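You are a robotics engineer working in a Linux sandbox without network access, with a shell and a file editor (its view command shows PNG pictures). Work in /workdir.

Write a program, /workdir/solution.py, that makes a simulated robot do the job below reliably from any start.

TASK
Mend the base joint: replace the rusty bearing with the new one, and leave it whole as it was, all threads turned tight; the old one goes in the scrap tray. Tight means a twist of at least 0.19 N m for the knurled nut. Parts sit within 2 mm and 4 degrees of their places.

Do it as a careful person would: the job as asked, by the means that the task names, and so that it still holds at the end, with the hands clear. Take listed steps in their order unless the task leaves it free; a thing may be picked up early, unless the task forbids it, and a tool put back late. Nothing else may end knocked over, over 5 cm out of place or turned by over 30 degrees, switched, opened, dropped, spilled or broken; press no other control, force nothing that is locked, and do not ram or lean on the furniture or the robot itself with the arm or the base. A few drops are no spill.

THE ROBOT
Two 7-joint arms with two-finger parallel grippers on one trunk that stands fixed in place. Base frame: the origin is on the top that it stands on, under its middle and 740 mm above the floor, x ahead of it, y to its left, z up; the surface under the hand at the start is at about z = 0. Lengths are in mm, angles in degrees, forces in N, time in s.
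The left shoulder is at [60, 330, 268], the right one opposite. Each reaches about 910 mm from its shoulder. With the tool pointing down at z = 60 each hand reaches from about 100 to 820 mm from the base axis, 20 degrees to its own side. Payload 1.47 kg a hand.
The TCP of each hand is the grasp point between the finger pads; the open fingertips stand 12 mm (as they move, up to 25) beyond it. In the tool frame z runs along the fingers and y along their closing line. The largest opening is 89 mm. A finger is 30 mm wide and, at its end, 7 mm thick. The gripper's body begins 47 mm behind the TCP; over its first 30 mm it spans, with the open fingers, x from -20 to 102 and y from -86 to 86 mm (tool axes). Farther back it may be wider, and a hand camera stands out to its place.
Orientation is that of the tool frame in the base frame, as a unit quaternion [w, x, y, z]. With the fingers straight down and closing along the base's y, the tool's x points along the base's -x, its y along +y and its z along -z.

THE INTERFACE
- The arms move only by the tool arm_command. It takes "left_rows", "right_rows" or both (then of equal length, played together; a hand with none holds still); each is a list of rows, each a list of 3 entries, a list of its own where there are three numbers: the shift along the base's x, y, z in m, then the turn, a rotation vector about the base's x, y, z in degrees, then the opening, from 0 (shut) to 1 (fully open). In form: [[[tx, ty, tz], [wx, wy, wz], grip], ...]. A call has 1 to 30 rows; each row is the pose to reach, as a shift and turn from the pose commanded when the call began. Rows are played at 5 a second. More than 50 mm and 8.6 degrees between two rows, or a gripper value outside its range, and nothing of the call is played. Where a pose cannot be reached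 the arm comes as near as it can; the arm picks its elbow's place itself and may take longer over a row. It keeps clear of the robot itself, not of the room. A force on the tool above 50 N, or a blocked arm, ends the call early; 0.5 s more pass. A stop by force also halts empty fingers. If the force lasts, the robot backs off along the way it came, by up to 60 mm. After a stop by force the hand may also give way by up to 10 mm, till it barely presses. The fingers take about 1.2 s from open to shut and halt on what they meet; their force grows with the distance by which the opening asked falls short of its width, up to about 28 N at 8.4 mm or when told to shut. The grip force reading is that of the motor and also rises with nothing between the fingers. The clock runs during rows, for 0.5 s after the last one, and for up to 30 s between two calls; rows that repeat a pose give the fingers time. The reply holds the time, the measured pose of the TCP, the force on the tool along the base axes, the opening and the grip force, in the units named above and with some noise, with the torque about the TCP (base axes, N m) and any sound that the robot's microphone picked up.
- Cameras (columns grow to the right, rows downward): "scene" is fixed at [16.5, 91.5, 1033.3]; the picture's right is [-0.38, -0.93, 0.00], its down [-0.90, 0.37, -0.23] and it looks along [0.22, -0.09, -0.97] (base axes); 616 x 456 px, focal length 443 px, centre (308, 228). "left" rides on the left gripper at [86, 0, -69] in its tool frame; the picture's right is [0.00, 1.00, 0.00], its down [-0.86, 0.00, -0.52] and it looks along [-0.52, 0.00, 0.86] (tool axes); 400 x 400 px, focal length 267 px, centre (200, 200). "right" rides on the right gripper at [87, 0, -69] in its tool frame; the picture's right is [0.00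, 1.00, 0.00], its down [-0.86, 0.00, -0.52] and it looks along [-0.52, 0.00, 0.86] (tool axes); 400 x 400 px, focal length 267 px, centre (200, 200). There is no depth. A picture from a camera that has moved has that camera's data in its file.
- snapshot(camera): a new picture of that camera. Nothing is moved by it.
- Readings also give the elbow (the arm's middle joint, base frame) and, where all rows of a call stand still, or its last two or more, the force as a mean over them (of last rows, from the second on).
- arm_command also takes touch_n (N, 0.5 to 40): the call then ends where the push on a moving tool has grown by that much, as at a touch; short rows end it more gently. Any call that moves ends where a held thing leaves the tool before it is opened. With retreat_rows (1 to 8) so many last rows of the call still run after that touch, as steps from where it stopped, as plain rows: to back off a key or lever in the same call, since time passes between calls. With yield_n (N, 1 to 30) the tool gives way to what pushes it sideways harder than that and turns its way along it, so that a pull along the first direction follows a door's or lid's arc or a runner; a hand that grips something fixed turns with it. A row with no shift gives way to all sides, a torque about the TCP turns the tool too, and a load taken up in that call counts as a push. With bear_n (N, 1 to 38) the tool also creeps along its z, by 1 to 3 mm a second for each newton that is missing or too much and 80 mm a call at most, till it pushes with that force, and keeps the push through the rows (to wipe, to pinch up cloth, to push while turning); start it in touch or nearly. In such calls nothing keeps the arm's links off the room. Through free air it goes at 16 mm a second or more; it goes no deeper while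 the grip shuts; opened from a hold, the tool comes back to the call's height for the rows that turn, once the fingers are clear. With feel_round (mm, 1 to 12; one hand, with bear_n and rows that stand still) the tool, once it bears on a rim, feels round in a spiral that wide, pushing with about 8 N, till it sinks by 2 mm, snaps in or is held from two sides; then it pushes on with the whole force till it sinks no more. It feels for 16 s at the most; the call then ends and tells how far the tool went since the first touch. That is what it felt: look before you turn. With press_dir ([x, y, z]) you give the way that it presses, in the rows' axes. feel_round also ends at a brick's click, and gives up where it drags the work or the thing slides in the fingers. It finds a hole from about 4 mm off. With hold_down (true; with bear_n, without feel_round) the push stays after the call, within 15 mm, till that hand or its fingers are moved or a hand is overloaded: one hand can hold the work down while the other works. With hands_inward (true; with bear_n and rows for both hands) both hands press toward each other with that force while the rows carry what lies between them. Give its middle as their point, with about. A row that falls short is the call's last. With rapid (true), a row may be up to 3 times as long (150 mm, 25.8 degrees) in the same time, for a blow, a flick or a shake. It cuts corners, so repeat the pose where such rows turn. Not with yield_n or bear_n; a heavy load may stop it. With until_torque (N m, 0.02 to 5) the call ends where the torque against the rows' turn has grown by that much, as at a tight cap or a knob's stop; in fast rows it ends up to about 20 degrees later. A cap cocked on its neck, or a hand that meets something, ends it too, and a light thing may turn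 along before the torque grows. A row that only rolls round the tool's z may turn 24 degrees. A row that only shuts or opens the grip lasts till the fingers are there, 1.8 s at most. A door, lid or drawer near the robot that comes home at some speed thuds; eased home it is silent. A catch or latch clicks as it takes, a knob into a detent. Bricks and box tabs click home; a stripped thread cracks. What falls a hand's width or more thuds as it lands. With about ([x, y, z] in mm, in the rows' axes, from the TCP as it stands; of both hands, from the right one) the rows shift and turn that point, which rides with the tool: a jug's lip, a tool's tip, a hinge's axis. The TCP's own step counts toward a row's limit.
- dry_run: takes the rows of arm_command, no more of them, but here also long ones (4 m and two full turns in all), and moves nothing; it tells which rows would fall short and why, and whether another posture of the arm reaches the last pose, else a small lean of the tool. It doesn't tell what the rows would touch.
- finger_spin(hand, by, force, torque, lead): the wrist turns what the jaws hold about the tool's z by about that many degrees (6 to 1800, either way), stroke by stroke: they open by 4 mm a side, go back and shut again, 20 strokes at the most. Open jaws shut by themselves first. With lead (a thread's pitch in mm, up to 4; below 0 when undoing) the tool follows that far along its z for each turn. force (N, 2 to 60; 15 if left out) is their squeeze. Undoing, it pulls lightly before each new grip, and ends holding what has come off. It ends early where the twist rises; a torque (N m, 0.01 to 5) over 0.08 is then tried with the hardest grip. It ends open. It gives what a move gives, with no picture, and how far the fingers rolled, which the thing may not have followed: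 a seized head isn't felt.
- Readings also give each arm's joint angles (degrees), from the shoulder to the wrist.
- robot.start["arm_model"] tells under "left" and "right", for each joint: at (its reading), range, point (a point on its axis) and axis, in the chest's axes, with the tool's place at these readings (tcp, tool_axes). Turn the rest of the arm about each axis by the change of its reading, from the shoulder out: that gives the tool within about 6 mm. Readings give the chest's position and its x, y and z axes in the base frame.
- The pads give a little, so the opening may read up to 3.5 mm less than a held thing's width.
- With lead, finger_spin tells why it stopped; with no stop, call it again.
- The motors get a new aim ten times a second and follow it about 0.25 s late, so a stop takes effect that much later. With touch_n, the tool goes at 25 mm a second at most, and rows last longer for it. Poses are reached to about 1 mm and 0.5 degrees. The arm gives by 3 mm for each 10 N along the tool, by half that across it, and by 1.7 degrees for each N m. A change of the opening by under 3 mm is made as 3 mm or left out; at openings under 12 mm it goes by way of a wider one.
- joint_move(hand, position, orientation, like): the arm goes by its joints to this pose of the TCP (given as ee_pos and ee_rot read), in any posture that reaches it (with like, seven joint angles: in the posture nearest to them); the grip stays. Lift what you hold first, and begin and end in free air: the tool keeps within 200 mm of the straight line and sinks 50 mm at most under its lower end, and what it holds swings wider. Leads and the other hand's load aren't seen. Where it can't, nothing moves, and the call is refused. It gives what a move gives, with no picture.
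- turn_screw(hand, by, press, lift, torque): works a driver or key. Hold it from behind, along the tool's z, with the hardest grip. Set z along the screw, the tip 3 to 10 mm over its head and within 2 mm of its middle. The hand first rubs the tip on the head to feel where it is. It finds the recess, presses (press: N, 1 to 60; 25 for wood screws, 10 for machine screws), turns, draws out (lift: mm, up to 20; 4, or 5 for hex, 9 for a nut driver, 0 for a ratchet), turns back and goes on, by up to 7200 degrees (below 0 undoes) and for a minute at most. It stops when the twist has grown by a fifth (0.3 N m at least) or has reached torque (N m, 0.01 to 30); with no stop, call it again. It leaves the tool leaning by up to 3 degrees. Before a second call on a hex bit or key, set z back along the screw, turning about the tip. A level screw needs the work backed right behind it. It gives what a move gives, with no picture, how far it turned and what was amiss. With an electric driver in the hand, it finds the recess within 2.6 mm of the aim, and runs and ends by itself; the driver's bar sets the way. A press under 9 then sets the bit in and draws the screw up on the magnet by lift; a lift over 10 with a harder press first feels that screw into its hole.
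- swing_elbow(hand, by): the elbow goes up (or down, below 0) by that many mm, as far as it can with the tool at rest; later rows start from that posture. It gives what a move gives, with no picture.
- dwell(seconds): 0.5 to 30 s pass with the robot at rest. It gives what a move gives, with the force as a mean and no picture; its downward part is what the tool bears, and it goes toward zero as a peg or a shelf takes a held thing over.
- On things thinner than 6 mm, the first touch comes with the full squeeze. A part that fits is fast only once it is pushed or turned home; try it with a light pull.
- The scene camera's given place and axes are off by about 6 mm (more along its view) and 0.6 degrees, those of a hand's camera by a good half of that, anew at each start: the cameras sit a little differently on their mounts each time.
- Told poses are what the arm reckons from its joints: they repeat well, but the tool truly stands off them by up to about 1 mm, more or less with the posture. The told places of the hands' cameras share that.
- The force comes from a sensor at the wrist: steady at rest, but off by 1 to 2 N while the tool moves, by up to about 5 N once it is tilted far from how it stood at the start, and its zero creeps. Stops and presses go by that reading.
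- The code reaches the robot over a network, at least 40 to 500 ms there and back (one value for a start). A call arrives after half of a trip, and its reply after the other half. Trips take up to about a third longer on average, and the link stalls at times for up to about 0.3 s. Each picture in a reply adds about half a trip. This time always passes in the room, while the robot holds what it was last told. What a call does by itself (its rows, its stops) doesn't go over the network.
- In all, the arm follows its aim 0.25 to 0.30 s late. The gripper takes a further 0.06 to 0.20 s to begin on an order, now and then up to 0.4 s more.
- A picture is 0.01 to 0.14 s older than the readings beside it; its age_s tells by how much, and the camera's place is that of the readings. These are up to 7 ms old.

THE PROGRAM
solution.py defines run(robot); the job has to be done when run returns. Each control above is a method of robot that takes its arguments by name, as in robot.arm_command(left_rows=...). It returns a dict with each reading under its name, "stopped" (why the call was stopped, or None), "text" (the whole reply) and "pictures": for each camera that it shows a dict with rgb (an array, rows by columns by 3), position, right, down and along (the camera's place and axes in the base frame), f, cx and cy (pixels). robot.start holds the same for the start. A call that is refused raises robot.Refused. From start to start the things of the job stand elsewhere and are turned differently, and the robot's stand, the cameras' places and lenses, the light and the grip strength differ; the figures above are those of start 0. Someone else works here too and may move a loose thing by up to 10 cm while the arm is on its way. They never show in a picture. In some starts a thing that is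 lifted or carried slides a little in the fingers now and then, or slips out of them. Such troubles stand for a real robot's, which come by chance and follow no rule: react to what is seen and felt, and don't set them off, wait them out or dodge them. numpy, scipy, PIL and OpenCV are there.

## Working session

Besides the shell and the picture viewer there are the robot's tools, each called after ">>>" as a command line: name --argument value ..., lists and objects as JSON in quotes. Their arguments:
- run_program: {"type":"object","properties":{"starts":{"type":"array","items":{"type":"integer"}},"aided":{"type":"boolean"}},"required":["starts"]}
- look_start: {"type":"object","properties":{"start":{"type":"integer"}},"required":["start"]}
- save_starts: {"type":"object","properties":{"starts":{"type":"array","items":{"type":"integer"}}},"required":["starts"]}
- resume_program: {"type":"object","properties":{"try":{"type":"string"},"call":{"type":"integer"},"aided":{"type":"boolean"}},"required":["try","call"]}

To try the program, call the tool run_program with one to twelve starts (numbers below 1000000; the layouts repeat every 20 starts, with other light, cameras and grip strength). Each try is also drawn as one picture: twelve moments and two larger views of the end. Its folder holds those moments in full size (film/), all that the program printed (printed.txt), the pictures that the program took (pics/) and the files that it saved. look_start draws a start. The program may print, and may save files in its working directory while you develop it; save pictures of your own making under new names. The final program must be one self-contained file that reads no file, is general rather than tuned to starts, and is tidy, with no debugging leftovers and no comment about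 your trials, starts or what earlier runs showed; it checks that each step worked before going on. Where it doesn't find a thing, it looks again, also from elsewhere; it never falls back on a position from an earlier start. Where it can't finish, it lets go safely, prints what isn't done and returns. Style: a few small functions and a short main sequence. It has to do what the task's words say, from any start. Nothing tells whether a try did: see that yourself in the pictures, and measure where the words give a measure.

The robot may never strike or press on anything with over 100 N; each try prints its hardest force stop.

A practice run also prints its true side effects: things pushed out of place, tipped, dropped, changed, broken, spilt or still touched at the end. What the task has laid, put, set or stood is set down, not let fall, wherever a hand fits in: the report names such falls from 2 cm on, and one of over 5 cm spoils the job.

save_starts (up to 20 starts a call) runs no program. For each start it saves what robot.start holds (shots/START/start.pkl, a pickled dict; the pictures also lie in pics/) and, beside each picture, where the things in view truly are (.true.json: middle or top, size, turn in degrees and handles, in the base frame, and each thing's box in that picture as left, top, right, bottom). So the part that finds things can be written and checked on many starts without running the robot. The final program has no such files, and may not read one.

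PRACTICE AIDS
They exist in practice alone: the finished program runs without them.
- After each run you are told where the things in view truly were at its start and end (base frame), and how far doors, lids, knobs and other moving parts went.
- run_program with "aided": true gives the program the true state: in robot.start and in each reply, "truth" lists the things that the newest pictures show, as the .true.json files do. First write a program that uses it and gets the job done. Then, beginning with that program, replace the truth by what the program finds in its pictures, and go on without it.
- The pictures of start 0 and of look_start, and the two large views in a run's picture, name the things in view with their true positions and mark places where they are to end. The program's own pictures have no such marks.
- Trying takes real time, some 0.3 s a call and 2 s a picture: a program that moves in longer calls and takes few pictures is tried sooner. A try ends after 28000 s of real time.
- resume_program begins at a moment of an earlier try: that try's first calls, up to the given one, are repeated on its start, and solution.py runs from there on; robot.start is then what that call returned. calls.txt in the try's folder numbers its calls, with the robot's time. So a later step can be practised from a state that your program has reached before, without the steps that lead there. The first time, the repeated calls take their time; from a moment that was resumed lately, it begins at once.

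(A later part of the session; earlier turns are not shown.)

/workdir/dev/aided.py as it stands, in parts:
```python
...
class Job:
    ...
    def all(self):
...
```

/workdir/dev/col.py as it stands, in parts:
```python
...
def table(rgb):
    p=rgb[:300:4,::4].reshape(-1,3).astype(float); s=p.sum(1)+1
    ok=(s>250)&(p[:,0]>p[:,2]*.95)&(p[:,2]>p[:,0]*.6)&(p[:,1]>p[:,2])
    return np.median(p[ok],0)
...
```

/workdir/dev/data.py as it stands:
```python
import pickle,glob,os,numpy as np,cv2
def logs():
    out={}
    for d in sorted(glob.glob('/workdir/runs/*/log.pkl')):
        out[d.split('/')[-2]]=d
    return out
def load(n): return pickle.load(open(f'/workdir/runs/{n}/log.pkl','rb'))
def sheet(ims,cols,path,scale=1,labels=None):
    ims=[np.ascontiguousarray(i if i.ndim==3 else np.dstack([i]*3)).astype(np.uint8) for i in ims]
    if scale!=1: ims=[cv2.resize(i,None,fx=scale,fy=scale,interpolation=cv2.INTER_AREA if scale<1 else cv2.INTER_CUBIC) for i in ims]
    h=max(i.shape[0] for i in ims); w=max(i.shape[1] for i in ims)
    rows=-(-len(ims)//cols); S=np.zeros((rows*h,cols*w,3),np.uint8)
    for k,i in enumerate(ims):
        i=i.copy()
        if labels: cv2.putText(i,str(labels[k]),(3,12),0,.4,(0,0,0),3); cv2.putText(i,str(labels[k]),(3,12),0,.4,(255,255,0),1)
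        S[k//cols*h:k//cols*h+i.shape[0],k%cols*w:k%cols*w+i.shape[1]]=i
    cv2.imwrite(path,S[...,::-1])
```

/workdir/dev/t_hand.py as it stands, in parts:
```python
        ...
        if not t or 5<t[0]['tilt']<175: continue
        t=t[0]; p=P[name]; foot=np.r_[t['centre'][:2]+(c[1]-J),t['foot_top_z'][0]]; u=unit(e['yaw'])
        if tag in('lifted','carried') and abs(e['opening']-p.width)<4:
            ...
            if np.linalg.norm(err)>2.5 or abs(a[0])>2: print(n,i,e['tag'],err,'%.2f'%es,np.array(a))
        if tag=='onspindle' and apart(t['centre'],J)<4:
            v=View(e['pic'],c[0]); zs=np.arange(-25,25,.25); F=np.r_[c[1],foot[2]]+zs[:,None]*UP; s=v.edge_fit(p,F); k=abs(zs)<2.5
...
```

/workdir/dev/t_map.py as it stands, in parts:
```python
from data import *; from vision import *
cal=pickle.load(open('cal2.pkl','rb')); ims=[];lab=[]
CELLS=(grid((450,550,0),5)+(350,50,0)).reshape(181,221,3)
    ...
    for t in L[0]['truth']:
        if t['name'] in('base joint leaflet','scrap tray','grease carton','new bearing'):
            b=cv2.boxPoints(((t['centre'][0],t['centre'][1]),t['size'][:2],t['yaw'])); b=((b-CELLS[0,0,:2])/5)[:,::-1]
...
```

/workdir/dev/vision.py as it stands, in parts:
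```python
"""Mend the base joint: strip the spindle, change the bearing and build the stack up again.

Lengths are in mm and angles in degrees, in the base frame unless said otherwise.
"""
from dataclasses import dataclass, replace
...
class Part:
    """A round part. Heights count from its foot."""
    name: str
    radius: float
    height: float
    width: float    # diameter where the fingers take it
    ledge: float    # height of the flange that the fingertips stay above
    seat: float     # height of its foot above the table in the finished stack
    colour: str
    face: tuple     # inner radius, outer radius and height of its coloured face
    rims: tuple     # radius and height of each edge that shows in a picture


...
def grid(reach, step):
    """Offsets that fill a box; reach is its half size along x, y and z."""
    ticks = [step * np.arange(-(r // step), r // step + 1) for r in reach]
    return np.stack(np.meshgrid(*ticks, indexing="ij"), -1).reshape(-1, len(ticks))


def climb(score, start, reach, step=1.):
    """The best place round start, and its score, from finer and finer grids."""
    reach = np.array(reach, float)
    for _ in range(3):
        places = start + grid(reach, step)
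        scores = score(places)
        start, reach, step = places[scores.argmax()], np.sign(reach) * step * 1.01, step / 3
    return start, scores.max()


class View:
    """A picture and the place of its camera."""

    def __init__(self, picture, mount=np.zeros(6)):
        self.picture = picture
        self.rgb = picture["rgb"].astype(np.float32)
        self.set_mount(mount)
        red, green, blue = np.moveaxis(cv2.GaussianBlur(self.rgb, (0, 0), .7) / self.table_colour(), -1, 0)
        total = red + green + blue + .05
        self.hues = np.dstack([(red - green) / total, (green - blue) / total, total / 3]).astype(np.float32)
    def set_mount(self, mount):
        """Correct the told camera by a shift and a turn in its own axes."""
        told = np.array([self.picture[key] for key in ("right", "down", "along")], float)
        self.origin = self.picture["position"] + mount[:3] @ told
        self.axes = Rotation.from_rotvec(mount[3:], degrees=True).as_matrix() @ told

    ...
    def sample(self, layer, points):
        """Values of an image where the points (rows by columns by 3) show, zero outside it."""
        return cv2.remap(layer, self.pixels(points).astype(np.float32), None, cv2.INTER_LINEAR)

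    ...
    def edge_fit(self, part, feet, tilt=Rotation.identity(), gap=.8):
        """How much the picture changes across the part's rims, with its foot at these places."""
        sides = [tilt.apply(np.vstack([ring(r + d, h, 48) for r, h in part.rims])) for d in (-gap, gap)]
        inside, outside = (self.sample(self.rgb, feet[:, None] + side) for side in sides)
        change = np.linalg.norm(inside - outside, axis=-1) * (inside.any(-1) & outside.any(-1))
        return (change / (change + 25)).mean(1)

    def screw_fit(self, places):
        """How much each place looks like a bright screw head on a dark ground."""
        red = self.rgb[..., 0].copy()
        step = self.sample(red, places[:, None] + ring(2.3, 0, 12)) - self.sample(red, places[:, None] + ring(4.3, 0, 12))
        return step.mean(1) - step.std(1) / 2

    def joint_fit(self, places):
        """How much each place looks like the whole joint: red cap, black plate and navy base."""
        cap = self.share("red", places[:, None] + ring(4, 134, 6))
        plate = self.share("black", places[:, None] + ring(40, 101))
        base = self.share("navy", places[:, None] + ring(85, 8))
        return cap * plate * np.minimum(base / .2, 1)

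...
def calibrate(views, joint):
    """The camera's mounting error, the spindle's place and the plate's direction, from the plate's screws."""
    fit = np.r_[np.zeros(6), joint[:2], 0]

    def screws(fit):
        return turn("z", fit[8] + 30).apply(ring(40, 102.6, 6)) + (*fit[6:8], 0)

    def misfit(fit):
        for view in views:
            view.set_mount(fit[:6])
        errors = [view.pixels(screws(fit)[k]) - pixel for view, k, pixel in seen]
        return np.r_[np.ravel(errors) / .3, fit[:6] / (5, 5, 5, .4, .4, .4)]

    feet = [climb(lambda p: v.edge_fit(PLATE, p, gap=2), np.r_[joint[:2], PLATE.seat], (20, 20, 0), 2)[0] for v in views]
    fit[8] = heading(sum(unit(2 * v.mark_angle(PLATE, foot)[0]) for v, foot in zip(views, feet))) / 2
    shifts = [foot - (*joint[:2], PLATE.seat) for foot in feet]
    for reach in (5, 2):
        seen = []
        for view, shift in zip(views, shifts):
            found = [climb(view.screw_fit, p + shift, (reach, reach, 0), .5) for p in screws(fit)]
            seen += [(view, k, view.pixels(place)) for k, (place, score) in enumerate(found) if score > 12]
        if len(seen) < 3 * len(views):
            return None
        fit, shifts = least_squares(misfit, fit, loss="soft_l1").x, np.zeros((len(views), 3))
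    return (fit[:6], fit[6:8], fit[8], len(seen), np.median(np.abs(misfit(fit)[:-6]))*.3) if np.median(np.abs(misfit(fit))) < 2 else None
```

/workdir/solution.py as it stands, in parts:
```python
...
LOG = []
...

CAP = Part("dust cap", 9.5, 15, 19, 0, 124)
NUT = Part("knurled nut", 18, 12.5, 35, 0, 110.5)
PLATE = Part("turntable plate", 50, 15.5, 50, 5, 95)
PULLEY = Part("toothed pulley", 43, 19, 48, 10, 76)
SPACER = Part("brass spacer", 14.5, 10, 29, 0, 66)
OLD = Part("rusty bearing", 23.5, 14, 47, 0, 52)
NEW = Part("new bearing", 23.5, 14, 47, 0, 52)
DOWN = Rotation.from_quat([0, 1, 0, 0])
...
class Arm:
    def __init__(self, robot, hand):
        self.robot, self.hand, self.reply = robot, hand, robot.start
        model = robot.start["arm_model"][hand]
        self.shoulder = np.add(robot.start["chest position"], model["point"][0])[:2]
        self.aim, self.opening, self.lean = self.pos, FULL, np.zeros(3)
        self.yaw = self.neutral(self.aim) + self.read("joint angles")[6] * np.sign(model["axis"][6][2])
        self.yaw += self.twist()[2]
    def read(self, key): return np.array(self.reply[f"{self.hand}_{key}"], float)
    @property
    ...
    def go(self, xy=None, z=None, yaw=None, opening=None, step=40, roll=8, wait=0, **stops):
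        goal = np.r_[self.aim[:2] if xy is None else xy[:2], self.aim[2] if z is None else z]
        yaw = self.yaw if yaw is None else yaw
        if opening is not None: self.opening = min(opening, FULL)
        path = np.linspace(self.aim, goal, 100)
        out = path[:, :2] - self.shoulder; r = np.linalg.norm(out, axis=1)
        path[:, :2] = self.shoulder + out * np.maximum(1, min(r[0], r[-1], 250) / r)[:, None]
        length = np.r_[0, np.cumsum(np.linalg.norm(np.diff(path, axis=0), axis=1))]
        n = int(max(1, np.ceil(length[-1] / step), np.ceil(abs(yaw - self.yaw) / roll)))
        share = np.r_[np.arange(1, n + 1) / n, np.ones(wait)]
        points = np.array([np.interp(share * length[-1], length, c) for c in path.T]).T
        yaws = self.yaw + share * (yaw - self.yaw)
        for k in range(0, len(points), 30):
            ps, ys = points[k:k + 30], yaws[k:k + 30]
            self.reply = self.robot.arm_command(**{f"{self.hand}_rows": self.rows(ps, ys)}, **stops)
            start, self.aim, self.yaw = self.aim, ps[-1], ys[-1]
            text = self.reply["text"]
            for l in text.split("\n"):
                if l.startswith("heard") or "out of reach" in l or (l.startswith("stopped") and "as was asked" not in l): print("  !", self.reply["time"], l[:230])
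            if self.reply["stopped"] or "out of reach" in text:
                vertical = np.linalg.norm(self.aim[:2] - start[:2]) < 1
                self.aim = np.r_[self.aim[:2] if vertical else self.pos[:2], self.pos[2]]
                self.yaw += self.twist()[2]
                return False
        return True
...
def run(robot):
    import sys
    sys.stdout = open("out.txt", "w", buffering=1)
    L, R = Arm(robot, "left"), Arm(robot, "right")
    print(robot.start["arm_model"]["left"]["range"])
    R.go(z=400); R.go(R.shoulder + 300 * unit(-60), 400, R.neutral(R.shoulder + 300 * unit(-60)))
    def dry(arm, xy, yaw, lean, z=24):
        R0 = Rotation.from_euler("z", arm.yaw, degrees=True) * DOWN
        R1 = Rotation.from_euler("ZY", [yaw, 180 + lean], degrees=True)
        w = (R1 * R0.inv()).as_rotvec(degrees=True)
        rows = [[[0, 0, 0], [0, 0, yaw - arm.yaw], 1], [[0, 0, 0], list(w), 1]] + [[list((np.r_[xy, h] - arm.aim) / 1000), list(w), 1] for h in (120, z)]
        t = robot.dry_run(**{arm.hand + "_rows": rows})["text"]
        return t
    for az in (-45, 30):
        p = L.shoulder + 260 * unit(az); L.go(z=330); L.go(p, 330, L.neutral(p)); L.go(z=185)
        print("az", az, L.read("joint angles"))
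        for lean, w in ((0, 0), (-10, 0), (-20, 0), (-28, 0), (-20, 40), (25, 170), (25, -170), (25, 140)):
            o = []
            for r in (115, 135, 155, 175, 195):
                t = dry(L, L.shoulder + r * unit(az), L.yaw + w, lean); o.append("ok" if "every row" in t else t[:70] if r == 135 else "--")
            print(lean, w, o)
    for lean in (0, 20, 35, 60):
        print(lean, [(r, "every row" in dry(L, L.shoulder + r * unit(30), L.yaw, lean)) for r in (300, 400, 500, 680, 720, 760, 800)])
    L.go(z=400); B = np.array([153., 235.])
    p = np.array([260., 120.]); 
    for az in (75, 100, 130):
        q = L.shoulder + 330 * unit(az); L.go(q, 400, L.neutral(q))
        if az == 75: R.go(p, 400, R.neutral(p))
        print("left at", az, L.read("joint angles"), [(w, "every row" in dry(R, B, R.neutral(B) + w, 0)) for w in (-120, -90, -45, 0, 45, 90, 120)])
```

View /tmp/a.png

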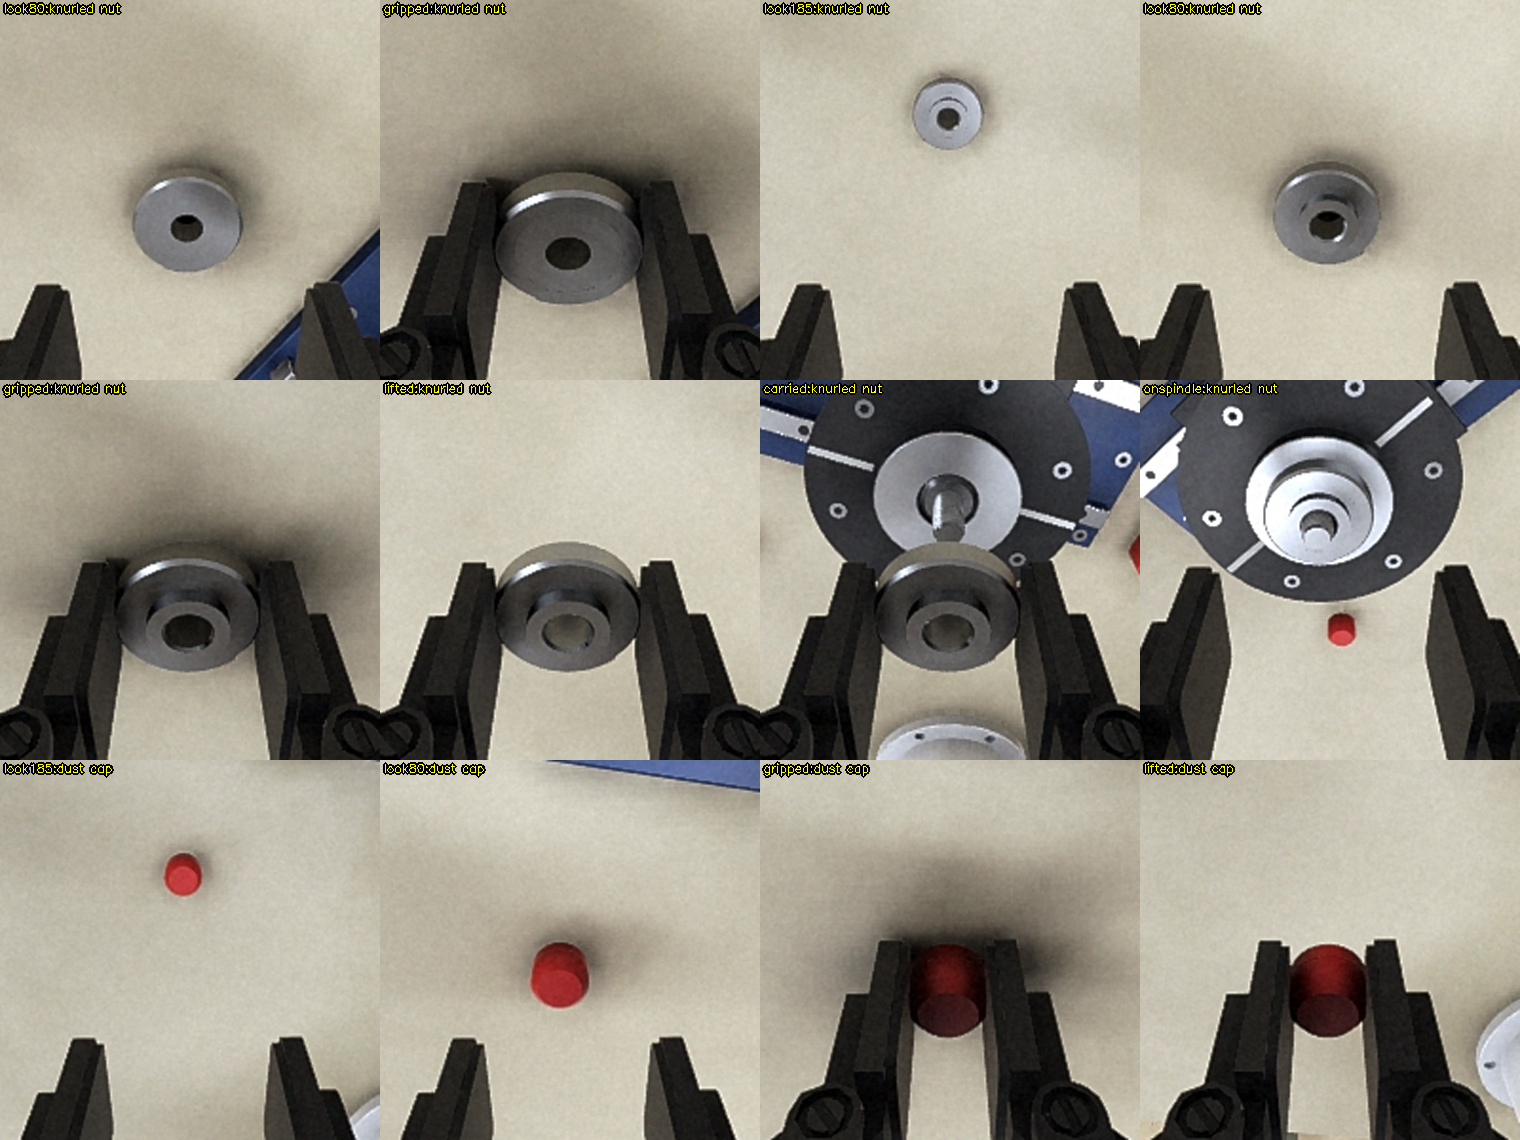

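```bash
cd /workdir && head -c 600 runs/016_start7/calls.txt; echo; grep -rhoE "stopped[^\"]{0,260}" runs/00[2-9]*/printed.txt runs/01[0-4]*/printed.txt | sed -E 's/[0-9.]+/N/g' | sort | uniq -c | sort -rn | head -12; grep -h "stopped" runs/016_start14/out.txt | cut -c1-260
```

```text
1 5.0 s arm_command
2 6.8 s arm_command
3 8.1 s arm_command
4 8.2 s snapshot
5 10.9 s arm_command
6 11.0 s snapshot
7 13.7 s arm_command
8 13.8 s snapshot
9 16.5 s arm_command
10 16.6 s snapshot
11 18.1 s arm_command
12 18.2 s snapshot
13 22.0 s arm_command
14 22.1 s snapshot
15 25.8 s arm_command
16 25.9 s snapshot
17 26.1 s snapshot
18 27.0 s arm_command
19 30.6 s arm_command
20 30.7 s snapshot
21 31.7 s arm_command
22 32.8 s arm_command
23 34.3 s arm_command
24 34.4 s snapshot
25 35.7 s arm_command
26 35.8 s snapshot
27 36.0 s dry_run
28 37.6 s arm_command
29 37.7 s snapshot
30 39.4 s arm_c
     11 stopped in row N (left hand): the force on the tool changed by as much as was asked; the commanded pose now lies on the row's line, as far along as th
      6 stopped in row N (left hand): the force on the tool changed by as much as was asked; the commanded pose now lies on the row's line, as far along as the tool got stopped in row N (left hand): the force on the tool changed by as much as was asked; the commanded pose no
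      3 stopped in row N (right hand): touch
      3 stopped in row N (left hand): touch
      1 stopped: it turns too hard, or the strokes slip, at about N N m
      1 stopped': None, 'text': 'left hand would fall short: row N, N (row N: the arm is stretched; short by N mm and N degrees; no clear posture reaches the last pose from here; it does with the tool turned by [-N, -N, N] degrees about the base axes)', 'left ha
      1 stopped', 'text', 'time', 'left_ee_pos', 'left_ee_rot', 'left_ft_force', 'left_torque', 'left_opening', 'left_grip_force', 'left_joint angles', 'left_elbow', 'right_ee_pos', 'right_ee_rot', 'right_ft_force', 'right_torque', 'right_opening', 'right_grip_force', 'right
      1 stopped in row N (left hand): the torque grew by the amount asked; the commanded pose is now the measured one
      1 stopped in row N (left hand): the held thing left the tool; the commanded pose is now the measured one
  ! 163.8 stopped in row 5 (left hand): the held thing left the tool; the commanded pose is now the measured one
  ! 172.3 stopped in row 3 (left hand): the force on the tool passed its limit at 60 N (the readings are from after the stop); the commanded pose is now the measured one
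  ! 380.4 stopped in row 1 (left hand): the force on the tool passed its limit at 50 N (the readings are from after the stop); the commanded pose is now the measured one
  ! 403.9 stopped in row 4 (left hand): the held thing left the tool; the commanded pose is now the measured one
```

```bash
mkdir -p /workdir/dev && cd /workdir/dev && cat > main.py <<'E'
"""Mend the base joint: strip the spindle, change the bearing and build the stack up again.

Lengths are in mm and angles in degrees, in the base frame unless said otherwise.
"""
from dataclasses import dataclass

import cv2
import numpy as np
from scipy.optimize import least_squares
from scipy.spatial.transform import Rotation


@dataclass(frozen=True)
class Part:
    """A round part. Heights count from its foot."""
    name: str
    radius: float
    height: float
    width: float    # diameter where the fingers take it
    ledge: float    # height of the flange that the fingertips stay above
    seat: float     # height of its foot above the table in the finished stack
    colour: str
    face: tuple     # inner radius, outer radius and height of its coloured face
    rims: tuple     # radius and height of each edge that shows from above


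CAP = Part("dust cap", 9.5, 15, 19, 0, 124, "red", (0, 7, 10), ((7.2, 15), (9.5, 12.5), (9.5, 0)))
NUT = Part("knurled nut", 18, 12, 35.5, 0, 110.5, "steel", (5, 18, 12), ((17.6, 12), (5.2, 12)))
PLATE = Part("turntable plate", 50, 15, 49, 6, 95, "black", (32, 50, 6), ((50, 6), (24.8, 15), (10.6, 15)))
PULLEY = Part("toothed pulley", 43, 19, 47.5, 10, 76, "orange", (24, 43, 10), ((43, 10.4), (24, 19), (10.4, 19)))
SPACER = Part("brass spacer", 14.5, 10, 29, 0, 66, "brass", (10, 14.5, 10), ((14.3, 10), (10.4, 10), (14.5, 0)))
OLD = Part("rusty bearing", 23.5, 14, 47, 0, 52, "rust", (10, 23.5, 14), ((23.3, 14), (10.6, 14), (23.5, 0)))
NEW = Part("new bearing", 23.5, 14, 47, 0, 52, "blue", (13, 20.4, 14), ((23.3, 13.5), (20.4, 14), (13, 14)))
STACK = (SPACER, PULLEY, PLATE, NUT, CAP)

# Bounds of red less green, green less blue and brightness, with the table taken as white.
COLOURS = {
    "table": ((-.022, -.018, .5), (.025, .04, 1.5)),
    "steel": ((-.05, -.11, .45), (.02, -.022, 3)),
    "black": ((-.06, -.12, 0), (.04, .02, .5)),
    "navy": ((-.18, -.45, 0), (-.02, -.12, .65)),
    "blue": ((-.3, -.6, .3), (-.07, -.2, 1.2)),
    "brass": ((0, .08, .25), (.2, .4, 2)),
    "red": ((.2, -.1, .1), (1, .03, 1.2)),
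    "orange": ((.2, .035, .2), (.7, .25, 1.2)),
    "rust": ((.04, -.03, .05), (.2, .06, .5)),
}
FULL = 88.9         # widest opening of the fingers
SPINDLE_TIP = 130
PALM = 84.5         # over the spindle, the palm keeps the TCP this high
TRAVEL = 185        # hand and load pass over the joint at this height
LOOKOUT = 300       # the hand passes over everything on the table at this height
TALL = 300          # height assumed for things that are not part of the job
STROKE = 120        # the wrist rolls this far to either side of its middle
TIGHT = .3          # N m, well over the twist that the task asks for
UP = np.array([0., 0., 1.])
UPRIGHT = Rotation.identity()


class Setback(Exception):
    """A step went wrong in a way that another try may mend."""


class Failure(Exception):
    """The job cannot go on."""


# ---------------------------------------------------------------- geometry

def unit(angle):
    return np.stack([np.cos(np.radians(angle)), np.sin(np.radians(angle))], -1)


def heading(vector):
    return np.degrees(np.arctan2(vector[1], vector[0]))


def wrap(angle, period=360):
    return (angle + period / 2) % period - period / 2


def apart(a, b):
    return np.linalg.norm(np.asarray(a)[..., :2] - np.asarray(b)[..., :2], axis=-1)


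def ring(radius, height, count=24, start=0):
    return np.c_[radius * unit(start + np.arange(count) * 360 / count), np.full(count, height)]


def grid(reach, step):
    """Offsets that fill a box; reach is its half size along x, y and z."""
    ticks = [step * np.arange(-(r // step), r // step + 1) for r in reach]
    return np.stack(np.meshgrid(*ticks, indexing="ij"), -1).reshape(-1, 3)


def climb(score, start, reach, step=1.):
    """The best place round start, and its score, from finer and finer grids."""
    for _ in range(3):
        places = start + grid(reach, step)
        scores = score(places)
        start, reach, step = places[scores.argmax()], np.sign(reach) * step * 1.01, step / 3
    return start, scores.max()


def attitude(yaw, lean):
    """The tool pointing down, its camera on the side away from yaw and raised by lean."""
    return Rotation.from_euler("ZY", [yaw, 180 + lean], degrees=True)


def fingertips(opening):
    """How far the fingertips stand beyond the TCP; they swing on an arc."""
    return np.sqrt(55 ** 2 - (opening / 2 - 9) ** 2) - 30


def grasp_point(part, foot, yaw=0, lean=0):
    """Where the TCP goes to take a part as deep as the fingertips allow."""
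    tips = foot + UP * (part.ledge + 1.5 + 15 * np.sin(np.radians(abs(lean))))
    return tips - fingertips(part.width) * attitude(yaw, lean).apply(UP)


CELL = 5
CELLS = (grid((450, 650, 0), CELL) + (350, 0, 0)).reshape(181, 261, 3)


# ---------------------------------------------------------------- pictures

class View:
    """A picture and the place of its camera."""

    def __init__(self, picture, mount=np.zeros(6)):
        self.picture = picture
        self.rgb = picture["rgb"].astype(np.float32)
        self.set_mount(mount)
        red, green, blue = cv2.split(cv2.GaussianBlur(self.rgb, (0, 0), .7) / self.table_colour())
        total = red + green + blue + .05
        self.hues = np.dstack([(red - green) / total, (green - blue) / total, total / 3]).astype(np.float32)

    def set_mount(self, mount):
        """Correct the told camera by a shift and a turn in its own axes."""
        told = np.array([self.picture[key] for key in ("right", "down", "along")], float)
        self.origin = self.picture["position"] + mount[:3] @ told
        self.axes = Rotation.from_rotvec(mount[3:], degrees=True).as_matrix() @ told

    def table_colour(self):
        pixels = self.sample(self.rgb, CELLS[40:, 30:-30]).reshape(-1, 3)
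        red, green, blue = pixels.T
        pale = (red > 90) & (green > blue + 3) & (blue > .65 * red) & (blue < 1.05 * red)
        return np.median(pixels[pale], 0) if pale.sum() > 30 else np.array([200., 194., 172.])

    def pixels(self, points):
        local = (points - self.origin) @ self.axes.T
        centre = np.array([self.picture["cx"], self.picture["cy"]]) - .5
        return centre + self.picture["f"] * local[..., :2] / np.maximum(local[..., 2:], 1e-3)

    def sample(self, layer, points):
        """Values of an image where the points (rows by columns by 3) show, zero outside it."""
        return cv2.remap(layer, self.pixels(points).astype(np.float32), None, cv2.INTER_LINEAR)

    def shows(self, colour, points):
        return self.sample(cv2.inRange(self.hues, *COLOURS[colour]), points) / 255

    def joint_fit(self, places):
        """How much each place looks like the whole joint: red cap, black plate and navy base."""
        cap, plate, base = (self.shows(colour, places[:, None] + points).mean(1) for colour, points in (
            ("red", ring(4, 134, 6)), ("black", ring(40, 101)), ("navy", ring(85, 8))))
        return cap * plate * np.minimum(base / .2, 1)

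    def colour_fit(self, part, feet, tilt=UPRIGHT):
        """How well the part's colour fills its face and ends round it, with its foot at these places."""
        inner, outer, height = part.face
        face = np.vstack([ring(inner + share * (outer - inner), height, 12) for share in (.25, .75)])
        beyond = ring(outer + (10 if part is CAP else 5), height)
        inside, outside = (self.shows(part.colour, feet[:, None] + tilt.apply(p)).mean(1) for p in (face, beyond))
        return inside * (1 - outside)

    def edge_fit(self, part, feet, tilt=UPRIGHT, gap=.8):
        """How much the picture changes across the part's rims, with its foot at these places."""
        sides = (np.vstack([ring(r + d, h, 48) for r, h in part.rims]) for d in (-gap, gap))
        inside, outside = (self.sample(self.rgb, feet[:, None] + tilt.apply(side)) for side in sides)
        change = np.linalg.norm(inside - outside, axis=-1) * (inside.any(-1) & outside.any(-1))
        return (change / (change + 25)).mean(1)

    def screw_fit(self, places):
        """How much each place looks like a bright screw head on a dark ground."""
        head, ground = (self.sample(self.rgb, places[:, None] + ring(r, 0, 12))[..., 0] for r in (2.3, 4.3))
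        return (head - ground).mean(1) - (head - ground).std(1) / 2

    def locate(self, part, foot, reach):
        """The foot of an upright part within reach of a place, or None if it is not there."""
        foot, sharpness = climb(lambda feet: self.edge_fit(part, feet), foot, reach)
        return foot if sharpness > .42 and self.colour_fit(part, foot[None])[0] > .3 else None

    def mark_angle(self, part, foot, near=0, span=90):
        """Direction of the plate's white line or of the pulley's pins, within span of near."""
        angles = near + np.arange(-span, span, .5)
        radii, height, side, layer = ((np.arange(30, 49), 6, 3.5, self.hues[..., 2].copy()) if part is PLATE else
                                      (np.arange(16, 18.1, .5), 21.5, 4.5, -self.hues[..., 0]))
        line = np.r_[radii, -radii][:, None] * unit(angles)[:, None]
        level = np.full(line.shape[:2], height)
        left, middle, right = (self.sample(layer, foot + np.dstack([line + s * unit(angles + 90)[:, None], level]))
                               for s in (side, 0, -side))
        ridge = np.maximum(middle - np.maximum(left, right), 0).mean(1)
        off = wrap(angles - angles[ridge.argmax()], 180)
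        return angles[ridge.argmax()] + np.average(off, weights=ridge * (abs(off) < 9) + 1e-9)


def find_joint(views):
    """Roughly where the spindle stands, or None."""
    places = CELLS[30:, 45:-45].reshape(-1, 3)
    scores = np.max([view.joint_fit(places) for view in views], 0)
    return places[scores.argmax(), :2] if scores.max() > .35 else None


def find_tray(views):
    """Middle, size and direction of the red scrap tray, or None."""
    red = np.any([view.shows("red", CELLS + 11 * UP) > .5 for view in views], 0)
    _, labels = cv2.connectedComponents(red.astype(np.uint8))
    for label in np.flatnonzero(np.bincount(labels[red]) * CELL ** 2 > 5000):
        middle, size, angle = cv2.minAreaRect(CELLS[labels == label][:, :2].astype(np.float32))
        if 70 < min(size) and max(size) < 160:
            return np.array(middle), np.array(size), angle
    return None


def calibrate(views, joint):
    """The camera's mounting error, the spindle's place and the plate's direction, from the plate's screws."""
    def screws(fit):
        return ring(40, 102.6, 6, fit[8] + 30) + (*fit[6:8], 0)

    def misfit(fit):
        for view in views:
            view.set_mount(fit[:6])
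        errors = [view.pixels(screws(fit)[k]) - pixel for view, k, pixel in seen]
        return np.r_[np.ravel(errors) / .3, fit[:6] / (5, 5, 5, .4, .4, .4)]

    foot = np.r_[joint, PLATE.seat]
    shifts = [climb(lambda p: view.edge_fit(PLATE, p, gap=2), foot, (20, 20, 0), 2)[0] - foot for view in views]
    line = heading(sum(unit(2 * view.mark_angle(PLATE, foot + shift)) for view, shift in zip(views, shifts))) / 2
    fit = np.r_[np.zeros(6), joint, line]
    for reach in (5, 2):
        seen = []
        for view, shift in zip(views, shifts):
            found = [climb(view.screw_fit, screw + shift, (reach, reach, 0), .5) for screw in screws(fit)]
            seen += [(view, k, view.pixels(place)) for k, (place, score) in enumerate(found) if score > 12]
        if len(seen) < 3 * len(views):
            raise Setback("the plate's screws do not show")
        fit, shifts = least_squares(misfit, fit, loss="soft_l1").x, np.zeros((len(views), 3))
    if np.median(abs(misfit(fit))) > 2:
        raise Setback("the pictures of the plate disagree")
    return fit[:6], fit[6:8], fit[8]


# ---------------------------------------------------------------- the table top

def box(middle, size, angle):
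    """The cells inside a rectangle."""
    offsets = (CELLS[..., :2] - middle) @ np.array([unit(angle), unit(angle + 90)]).T
    return (abs(offsets) < np.divide(size, 2)).all(-1)


def depth(mask):
    """Each cell's distance from the edge of a mask, negative outside it."""
    inside, outside = (cv2.distanceTransform(m.astype(np.uint8), cv2.DIST_L2, 5) for m in (mask, ~mask))
    return CELL * (inside - outside)


def bulk(mask, size):
    """A mask without the patches that are narrower than size."""
    return cv2.morphologyEx(mask.astype(np.uint8), cv2.MORPH_OPEN, np.ones((size // CELL,) * 2)) > 0


def at(layer, points):
    cells = np.rint((np.asarray(points)[..., :2] - CELLS[0, 0, :2]) / CELL).astype(int)
    cells = np.clip(cells, 0, np.subtract(layer.shape, 1))
    return layer[cells[..., 0], cells[..., 1]]


class Bench:
    """What has been seen of the table and the things on it."""

    def __init__(self):
        self.bare = np.zeros(CELLS.shape[:2], bool)
        self.joint = self.rails = self.tray = None
        self.feet = {}

    def learn(self, view):
        self.bare |= bulk(view.shows("table", CELLS) > .8, 15)

    def heights(self, without=None):
        """A height map; what was never seen to be bare table counts as taken."""
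        taken = ~self.bare & ~box(self.joint, (240, 140), self.rails)
        if self.tray:
            taken &= ~box(self.tray[0], self.tray[1] + 60, self.tray[2])
        layers = [(bulk(taken, 75), TALL), (box(self.joint, (220, 122), self.rails), 12),
                  (box(self.joint, (100, 100), self.rails), 31), (apart(CELLS, self.joint) < 13, SPINDLE_TIP)]
        if self.tray:
            middle, size, angle = self.tray
            layers += [(box(middle, size + 8, angle) & ~box(middle, size - 8, angle), 22), (box(*self.tray), 4)]
        for part, foot in self.feet.items():
            disc = apart(CELLS, foot) < part.radius + 3
            taken &= apart(CELLS, foot) > part.radius + 20
            if part is not without:
                layers.append((disc, foot[2] + part.height))
        return np.max([mask * height for mask, height in layers + [(taken, 15)]], 0)

    def room(self):
        """Each cell's distance inside the outline of the table."""
        outline = np.zeros(self.bare.shape, np.uint8)
        count, labels = cv2.connectedComponents(bulk(self.bare, 45).astype(np.uint8))
        if count > 1:
            cells = np.argwhere(labels == 1 + np.bincount(labels.ravel())[1:].argmax())
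            cv2.fillConvexPoly(outline, cv2.convexHull(cells[:, ::-1].astype(np.int32)), 1)
        return depth(outline > 0)

    def free_spot(self, arm, part, near):
        """The bare place nearest to near where the arm can set the part down."""
        heights, span = self.heights(part), apart(CELLS, arm.shoulder)
        spare = np.minimum.reduce([depth(heights == 0) - max(part.radius + 25, part.width / 2 + 45),
                                   depth(heights < 65) - 105, span - 260, 600 - span, CELLS[..., 0] - 120])
        cost = apart(CELLS, near) + 30 * np.maximum(-spare, 0)
        return CELLS.reshape(-1, 3)[cost.argmin()]

    def yaws_by_room(self, part, foot, lean, yaws):
        """How freely the open hand fits round a part at each yaw: 1 is ample, below 0 it touches."""
        side, tips, heights = part.width / 2 + 12, fingertips(part.width), self.heights(part)
        outline = [((x, s * side, tips), 12) for x in (-15, 0, 15) for s in (-1, 1)]
        outline += [((x, s * y, -47), 30) for x, y in ((0, side + 45), (60, 20), (102, 20)) for s in (-1, 1)]
        outline += [((-45, 0, z), 30) for z in (-80, -150)]
        room = []
        for point, ample in outline:
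            points = np.array([grasp_point(part, foot, yaw, lean) + attitude(yaw, lean).apply(point) for yaw in yaws])
            room.append(at(depth(heights < max(points[0, 2], foot[2] + 1)), points) / ample)
        return np.minimum(np.min(room, 0), 1)

    def spot(self, views, part):
        """The foot of the part where it stands upright in one of the views, or None."""
        heights = self.heights(part)
        feet = CELLS + UP * np.where(heights > 30, heights, np.minimum(heights, 4) * (heights == 4))[..., None]
        found = []
        for view in views:
            places = feet[(heights < TALL) & (apart(CELLS, view.origin) < min(1.6 * view.origin[2], 480))]
            scores = view.colour_fit(part, places)
            for _ in range(3):
                place = places[scores.argmax()]
                scores[apart(places, place) < part.radius + 10] = 0
                foot = view.locate(part, place, (7, 7, 0))
                if foot is not None:
                    found.append((view.edge_fit(part, foot[None])[0] * view.colour_fit(part, foot[None])[0], foot))
        score, foot = max(found, key=lambda pair: pair[0], default=(0, None))
        return foot if score > .38 else None


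# ---------------------------------------------------------------- the arms

class Arm:
    """One arm and the pose that it was last told."""

    def __init__(self, robot, hand):
        self.robot, self.hand, self.reply = robot, hand, robot.start
        model = robot.start["arm_model"][hand]
        self.shoulder = np.add(robot.start["chest position"], model["point"][0])[:2]
        self.aim, self.lean, self.opening = self.read("ee_pos"), 0, FULL
        self.yaw = self.neutral(self.aim) + self.read("joint angles")[6] * np.sign(model["axis"][6][2])
        self.yaw += self.twist()[2]
        self.mount = np.zeros(6)    # error of the camera's told place
        self.axis = None            # the spindle, as this arm reckons
        self.load = None            # the part that it carries
        self.below = 0              # how far the load's foot hangs under the TCP

    def read(self, key):
        return np.array(self.reply[f"{self.hand}_{key}"], float)

    def twist(self):
        measured = Rotation.from_quat(np.roll(self.read("ee_rot"), -1))
        return (measured * attitude(self.yaw, self.lean).inv()).as_rotvec(degrees=True)

    def neutral(self, xy):
        """The yaw at which the wrist is in the middle of its range."""
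        return heading(xy[:2] - self.shoulder) + 180

    def within(self, xy):
        """The nearest place over which the hand can point straight down."""
        span = apart(xy, self.shoulder)
        return self.shoulder + (xy[:2] - self.shoulder) * np.clip(span, 220, 640) / span

    def holds(self, part):
        return abs(self.read("opening") - part.width) < 4

    def rows(self, poses):
        """Rows for poses given as x, y, z, yaw and lean."""
        back = attitude(self.yaw, self.lean).inv()
        return [[((pose[:3] - self.aim) / 1000).tolist(), (attitude(*pose[3:]) * back).as_rotvec(degrees=True).tolist(),
                 self.opening / FULL] for pose in poses]

    def path(self, goal, step, roll):
        """Poses from here to the goal, on a line that bends round the arm's own column."""
        line = np.linspace(np.r_[self.aim, self.yaw, self.lean], goal, 100)
        span = apart(line, self.shoulder)
        line[:, :2] = self.shoulder + (line[:, :2] - self.shoulder) * np.maximum(
            1, min(span[0], span[-1], 250) / span)[:, None]
        moves = np.diff(line, axis=0)
        rows = np.r_[0, np.cumsum(np.maximum(np.linalg.norm(moves[:, :3], axis=1) / step,
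                                             np.linalg.norm(moves[:, 3:], axis=1) / roll) + 1e-9)]
        marks = np.linspace(0, rows[-1], max(1, int(np.ceil(rows[-1] - 1e-3))) + 1)[1:]
        return np.array([np.interp(marks, rows, column) for column in line.T]).T

    def can_reach(self, point, yaw, lean):
        poses = np.vstack([self.path(np.r_[point[:2], max(TRAVEL, self.aim[2]), yaw, lean], 150, 45),
                           np.r_[point, yaw, lean]])
        return "every row" in self.robot.dry_run(**{f"{self.hand}_rows": self.rows(poses)})["text"]

    def go(self, xy=None, z=None, yaw=None, lean=None, opening=None, step=40, roll=8, **stop):
        """Move; False if the touch or torque in stop ended the move early."""
        goal = np.r_[self.aim[:2] if xy is None else xy[:2], self.aim[2] if z is None else z,
                     self.yaw if yaw is None else yaw, self.lean if lean is None else lean]
        self.opening = self.opening if opening is None else min(opening, FULL)
        poses = self.path(goal, step, roll)
        for first in range(0, len(poses), 30):
            chunk = poses[first:first + 30]
            self.reply = self.robot.arm_command(**{f"{self.hand}_rows": self.rows(chunk)}, **stop)
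            text, stopped = self.reply["text"], self.reply["stopped"]
            if "on the row's line" in text:
                self.aim = np.r_[self.aim[:2], self.read("ee_pos")[2]]
                return False
            if stopped or "out of reach" in text:
                self.adopt_measured_pose(chunk)
                if "torque grew" in text:
                    return False
                raise Setback(f"the {self.hand} arm did not get there: {stopped or 'out of reach'}")
            self.aim, (self.yaw, self.lean) = chunk[-1, :3], chunk[-1, 3:]
        if self.load and not self.holds(self.load):
            raise Setback(f"the {self.load.name} slipped out of the fingers")
        return True

    def adopt_measured_pose(self, poses):
        """Carry on from where a move along these poses was cut short, with the tool set straight again."""
        errors = []
        for self.yaw, self.lean in poses[:, 3:]:
            errors.append(np.linalg.norm(self.twist()))
        self.aim, (self.yaw, self.lean) = self.read("ee_pos"), poses[np.argmin(errors), 3:]
        self.yaw += self.twist()[2]
        self.reply = self.robot.arm_command(
            **{f"{self.hand}_rows": [[[0, 0, 0], np.clip(-self.twist(), -4, 4).tolist(), self.opening / FULL]]})

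    def over(self, xy, yaw=None, lean=0, z=TRAVEL, opening=None):
        """Rise, and go over a place; without a yaw, the wrist keeps its roll."""
        if yaw is None:
            yaw = self.neutral(xy) + np.clip(self.yaw - self.neutral(self.aim), -90, 90)
        if self.aim[2] < min(z, LOOKOUT) - 5:
            self.go(z=min(z, LOOKOUT))
        self.go(xy, max(z, self.aim[2]) if self.aim[2] > LOOKOUT - 5 > z else z, yaw, lean, opening, step=35)
        if self.aim[2] > z + 1:
            self.go(z=z)

    def grip(self, part):
        self.go(opening=0)
        return self.holds(part)

    def release(self, part):
        self.load = None
        self.go(opening=part.width + 13)

    def look(self):
        self.reply = {**self.reply, **self.robot.snapshot(camera=self.hand)}
        self.aim = (self.aim + self.read("ee_pos")) / 2    # keeps small errors from adding up
        return View(self.reply["pictures"][self.hand], self.mount)


# ---------------------------------------------------------------- the job

class Job:
    def __init__(self, robot):
        self.robot, self.bench = robot, Bench()
        self.arms = [Arm(robot, "left"), Arm(robot, "right")]
        self.main = self.arm = None     # the arm nearest to the joint, and the one at work
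        self.marks = {}                 # direction of the plate's line and the pulley's pins

    def rest(self, arm, work):
        """Draw an arm back, as far from the work as the room over the table allows."""
        room = self.bench.room()
        spots = [arm.shoulder + 260 * unit(angle) for angle in range(-70, 71, 10)]
        ahead = arm.shoulder + 220 * unit(-10 * np.sign(arm.shoulder[1]))
        spot = max([ahead] + [spot for spot in spots if at(room, spot) > 110], key=lambda spot: apart(spot, work))
        arm.over(spot, z=400, opening=FULL)

    def use(self, *places):
        """Put the arm to work that best reaches these places."""
        def cost(arm):
            spans = [apart(place, arm.shoulder) for place in places]
            misses = [not 110 < spans[0] < 690] + [not 200 < span < 690 for span in spans[1:]]
            return misses, max(spans) - 120 * (arm is self.main)
        return self.switch(min(self.arms, key=cost), places[0])

    def switch(self, arm, work):
        if arm is not self.arm:
            self.rest(self.arms[1 - self.arms.index(arm)], work)
            self.arm = arm
        return arm

    def look_round(self, xy, z, count):
        """Views from over a place, with the wrist rolled to several sides."""
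        arm, views = self.arm, []
        xy = arm.within(xy)
        yaws = sorted(arm.neutral(xy) + np.linspace(-STROKE, STROKE, count), reverse=arm.yaw > arm.neutral(arm.aim))
        arm.over(xy, yaws[0], z=z, opening=FULL)
        for yaw in yaws:
            arm.go(yaw=yaw, roll=20)
            views.append(arm.look())
        return views

    def search(self, name, detect, near):
        """Look round from one place after another until detect finds something in the views."""
        places = [p for p in grid((200, 400, 0), 200)[:, :2] + (300, 0) if p[0] > 200]
        for place in [near] + sorted(places, key=lambda p: apart(p, near)):
            if place is near or apart(place, (300, 0)) < 250 > abs(place[0] - 300) * 5 or at(self.bench.room(), place) > 110:
                self.use(place)
                views = self.look_round(place, LOOKOUT, 4)
                for view in views:
                    self.bench.learn(view)
                found = detect(views)
                if found is not None:
                    return found
        raise Failure(f"the {name} is nowhere to be seen")

    def survey(self):
        """Find the joint, calibrate both hand cameras on it and map the table round it."""
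        bench, views = self.bench, []
        joint = find_joint([View(picture) for picture in self.robot.start["pictures"].values()])
        joint = self.search("joint", find_joint, np.array([300., 0.]) if joint is None else joint)
        self.arms.sort(key=lambda arm: apart(arm.shoulder, joint))
        self.main = self.arms[0]
        for arm in self.arms[::-1]:
            self.switch(arm, joint)
            round_views = self.look_round(joint, LOOKOUT, 3) + self.look_round(joint, 175, 3)
            arm.mount, arm.axis, bench.rails = calibrate(round_views, joint)
            joint = bench.joint = arm.axis
            views += round_views
        for view in views:
            bench.learn(view)
        bench.feet = {part: np.r_[joint, part.seat] for part in (OLD, *STACK)}
        self.marks = {PLATE: bench.rails, PULLEY: bench.rails}
        bench.tray = find_tray(views) or self.search("scrap tray", find_tray, joint)
        foot = bench.spot(views, NEW)
        bench.feet[NEW] = self.search(NEW.name, lambda views: bench.spot(views, NEW), joint) if foot is None else foot

    def square_yaw(self):
        """The yaw over the spindle at which the fingers close along the rails."""
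        neutral = self.arm.neutral(self.arm.axis)
        return neutral + wrap(self.bench.rails + 90 - neutral, 180)

    def approach(self, part, foot, prefer, leans):
        """Go over a place on the table with the yaw and lean that leave the hand most room."""
        arm = self.arm
        for lean in leans:
            yaws = arm.neutral(foot) + np.arange(-STROKE, STROKE + 1, 10)
            merits = self.bench.yaws_by_room(part, foot, lean, yaws) - abs(yaws - prefer) / 1000
            for yaw in yaws[np.argsort(-merits)][:12]:
                point = grasp_point(part, foot, yaw, lean)
                if arm.can_reach(point, yaw, lean):
                    arm.over(point, yaw, lean, opening=None if arm.load else part.width + 18)
                    return
        raise Setback(f"the {arm.hand} hand cannot reach the place of the {part.name}")

    def lift(self, part):
        """Raise the gripped part, unless something holds it back."""
        arm = self.arm
        arm.load, arm.below = part, arm.aim[2] - self.bench.feet[part][2]
        self.marks[part] = self.marks.get(part, 0) - arm.yaw
        if not arm.go(z=TRAVEL, touch_n=15):
            arm.release(part)
            raise Setback(f"the {part.name} is stuck")

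    def take_off(self, part):
        """Take the part off the spindle; False if it is not on it."""
        arm = self.arm
        z = max(PALM, grasp_point(part, part.seat * UP)[2])
        arm.over(arm.axis, self.square_yaw(), opening=part.width + 16)
        arm.look()
        arm.go(z=z, touch_n=6)
        if arm.aim[2] > z + 7 or not arm.grip(part):
            arm.release(part)
            return False
        self.bench.feet[part] = np.r_[arm.axis, part.seat + arm.aim[2] - z]
        if part is NUT:
            self.bench.feet[part][2] += self.unscrew() - z
        self.lift(part)
        return True

    def unscrew(self):
        """Undo the nut until a light pull lifts it; gives the height of the TCP."""
        arm = self.arm
        z, neutral = arm.aim[2] + .5, arm.neutral(arm.axis)
        for _ in range(14):
            arm.release(NUT)
            arm.go(z=z, yaw=neutral - STROKE, roll=23)
            if not arm.grip(NUT):
                break
            z += 1
            arm.go(z=z + .7, yaw=neutral + STROKE, roll=20)
            if arm.go(z=z + 7, step=1.5, touch_n=7):
                return z + 7
            arm.go(z=z)
        raise Setback("the nut does not come off")

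    def find(self, part):
        """Look for a loose part where it last was, and then all round."""
        last = self.bench.feet[part]
        arm = self.use(last)
        arm.over(arm.within(last), opening=FULL)
        foot = self.bench.spot([arm.look()], part)
        if foot is None:
            foot = self.search(part.name, lambda views: self.bench.spot(views, part), last)
        self.bench.feet[part] = foot
        return foot

    def pick_up(self, part, goal):
        foot = self.find(part)
        arm = self.use(foot, goal)
        prefer = self.square_yaw() + self.marks[part] - self.bench.rails if part in (PLATE, PULLEY) else arm.neutral(foot)
        self.approach(part, foot, prefer, (0, -20) if apart(foot, arm.shoulder) > 185 else (-20,))
        if not arm.go(z=grasp_point(part, foot, arm.yaw, arm.lean)[2] + 55, touch_n=6):
            raise Setback(f"something is in the way to the {part.name}")
        view = arm.look()
        foot = view.locate(part, foot, (10, 10, 0))
        if foot is None:
            raise Setback(f"the {part.name} has been moved")
        self.bench.feet[part] = foot
        if part in (PLATE, PULLEY):
            self.marks[part] = view.mark_angle(part, foot, self.marks[part])
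        point = grasp_point(part, foot, arm.yaw, arm.lean)
        arm.go(point[:2])
        arm.go(z=point[2], touch_n=5)
        if arm.aim[2] > point[2] + 2.5 or not arm.grip(part):
            raise Setback(f"the fingers missed the {part.name}")
        self.lift(part)

    def set_down(self, part, foot):
        """Set the carried part on the table or in the tray, and see that it stands there."""
        arm = self.arm
        self.approach(part, foot, arm.yaw, (arm.lean,))
        arm.go(z=foot[2] + arm.below + 45)
        arm.go(z=foot[2] + arm.below - 4, touch_n=3)
        if not arm.holds(part):
            raise Setback(f"the {part.name} slipped out of the fingers")
        self.bench.feet[part] = foot
        self.marks[part] += arm.yaw
        arm.release(part)
        arm.go(z=130)
        foot = arm.look().locate(part, foot, (12, 12, 0))
        if foot is None:
            raise Setback(f"the {part.name} is not where it was set down")
        self.bench.feet[part] = foot

    def park(self, part, near=None):
        self.set_down(part, self.bench.free_spot(self.arm, part, self.bench.joint if near is None else near))

    def scrap(self, part):
        arm, bench = self.arm, self.bench
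        arm.over(bench.tray[0] - 35 * unit(arm.neutral(bench.tray[0])), arm.neutral(bench.tray[0]), z=TRAVEL)
        tray = find_tray([arm.look()])
        if tray is None:
            self.park(part)
            bench.tray = self.search("scrap tray", find_tray, bench.tray[0])
            raise Setback("the scrap tray has been moved")
        bench.tray = tray
        self.set_down(part, np.r_[tray[0], 4])

    def thread_on(self, part, z):
        """Lower the carried part over the spindle till the TCP is at z; where it catches, try close by."""
        arm = self.arm
        yaw, shifts = arm.yaw, np.vstack([np.zeros((2, 3)), ring(.7, 0, 6), ring(1.4, 0, 8)])[:, :2]
        twists = np.resize([0, 0, 2, -2, 4, -4, 6, -6], len(shifts)) * (part is PLATE)
        arm.go(z=SPINDLE_TIP + arm.below + 6)
        for shift, twist in zip(shifts, twists):
            arm.go(arm.axis + shift, yaw=yaw + twist)
            arm.go(z=max(PALM, z - 5), touch_n=14 if part is CAP else 7)
            if arm.aim[2] < z + 2:
                return
            arm.go(z=arm.aim[2] + 4)
        raise Setback(f"the {part.name} does not go on to the spindle")

    def fit(self, part):
        """Put the carried part in its place in the stack."""
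        arm, bench = self.arm, self.bench
        yaw = self.square_yaw()
        if part in (PLATE, PULLEY):
            yaw = self.marks[PULLEY if part is PLATE else part] * 0 + yaw
            target = self.marks[PULLEY] if part is PLATE else bench.rails
            yaw = arm.neutral(arm.axis) + wrap(target - self.marks[part] - arm.neutral(arm.axis))
            yaw -= 180 * np.sign(yaw - arm.neutral(arm.axis)) * (abs(yaw - arm.neutral(arm.axis)) > STROKE)
        arm.over(arm.axis, yaw)
        view = arm.look()
        expected = arm.read("ee_pos") - arm.below * UP
        foot, sharpness = climb(lambda feet: view.edge_fit(part, feet), expected, (0, 0, 12), .5)
        if sharpness < .4 or abs(foot[2] - expected[2]) > (1.6 if part in (NUT, CAP) else 2.5):
            raise Setback(f"the {part.name} has shifted in the fingers")
        if part is PLATE:
            arm.go(yaw=yaw + wrap(target - view.mark_angle(part, foot, target), 180))
        self.thread_on(part, max(PALM, part.seat + arm.below + (10 if part is NUT else 0)))
        bench.feet[part] = np.r_[arm.axis, part.seat]
        arm.release(part)
        if part is NUT:
            self.screw_down()
        if part is CAP:
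            self.press_cap()
        self.check_seat(part)

    def check_seat(self, part):
        """See that the part sits in its place; turn the pulley or the plate square to the rails."""
        arm, rails = self.arm, self.bench.rails
        for last in (False, False, False, True):
            arm.over(arm.axis, self.square_yaw())
            view = arm.look()
            foot, sharpness = climb(lambda feet: view.edge_fit(part, feet), np.r_[arm.axis, part.seat + 4], (0, 0, 6), .5)
            coloured = view.shows(part.colour, foot + ring(np.mean(part.face[:2]), part.face[2])[None]).mean()
            if sharpness < .42 or coloured < .35 or foot[2] > part.seat + 3.5:
                raise Setback(f"the {part.name} does not sit in its place")
            if part not in (PLATE, PULLEY):
                return
            self.marks[part] = view.mark_angle(part, foot, rails, 40)
            if abs(self.marks[part] - rails) < 1.5 or last:
                return
            arm.go(z=grasp_point(part, part.seat * UP)[2], touch_n=6)
            arm.grip(part)
            arm.go(yaw=arm.yaw + rails - self.marks[part])
            arm.release(part)

    def screw_down(self):
        """Run the nut down its thread and turn it tight."""
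        arm = self.arm
        z, neutral = arm.aim[2], arm.neutral(arm.axis)
        lowest = grasp_point(NUT, NUT.seat * UP)[2]
        arm.go(arm.axis)
        for stroke in range(14):
            arm.go(z=z, yaw=neutral + STROKE, roll=23)
            if not arm.grip(NUT):
                raise Setback("the nut is not on the spindle")
            z = max(z - 1, lowest)
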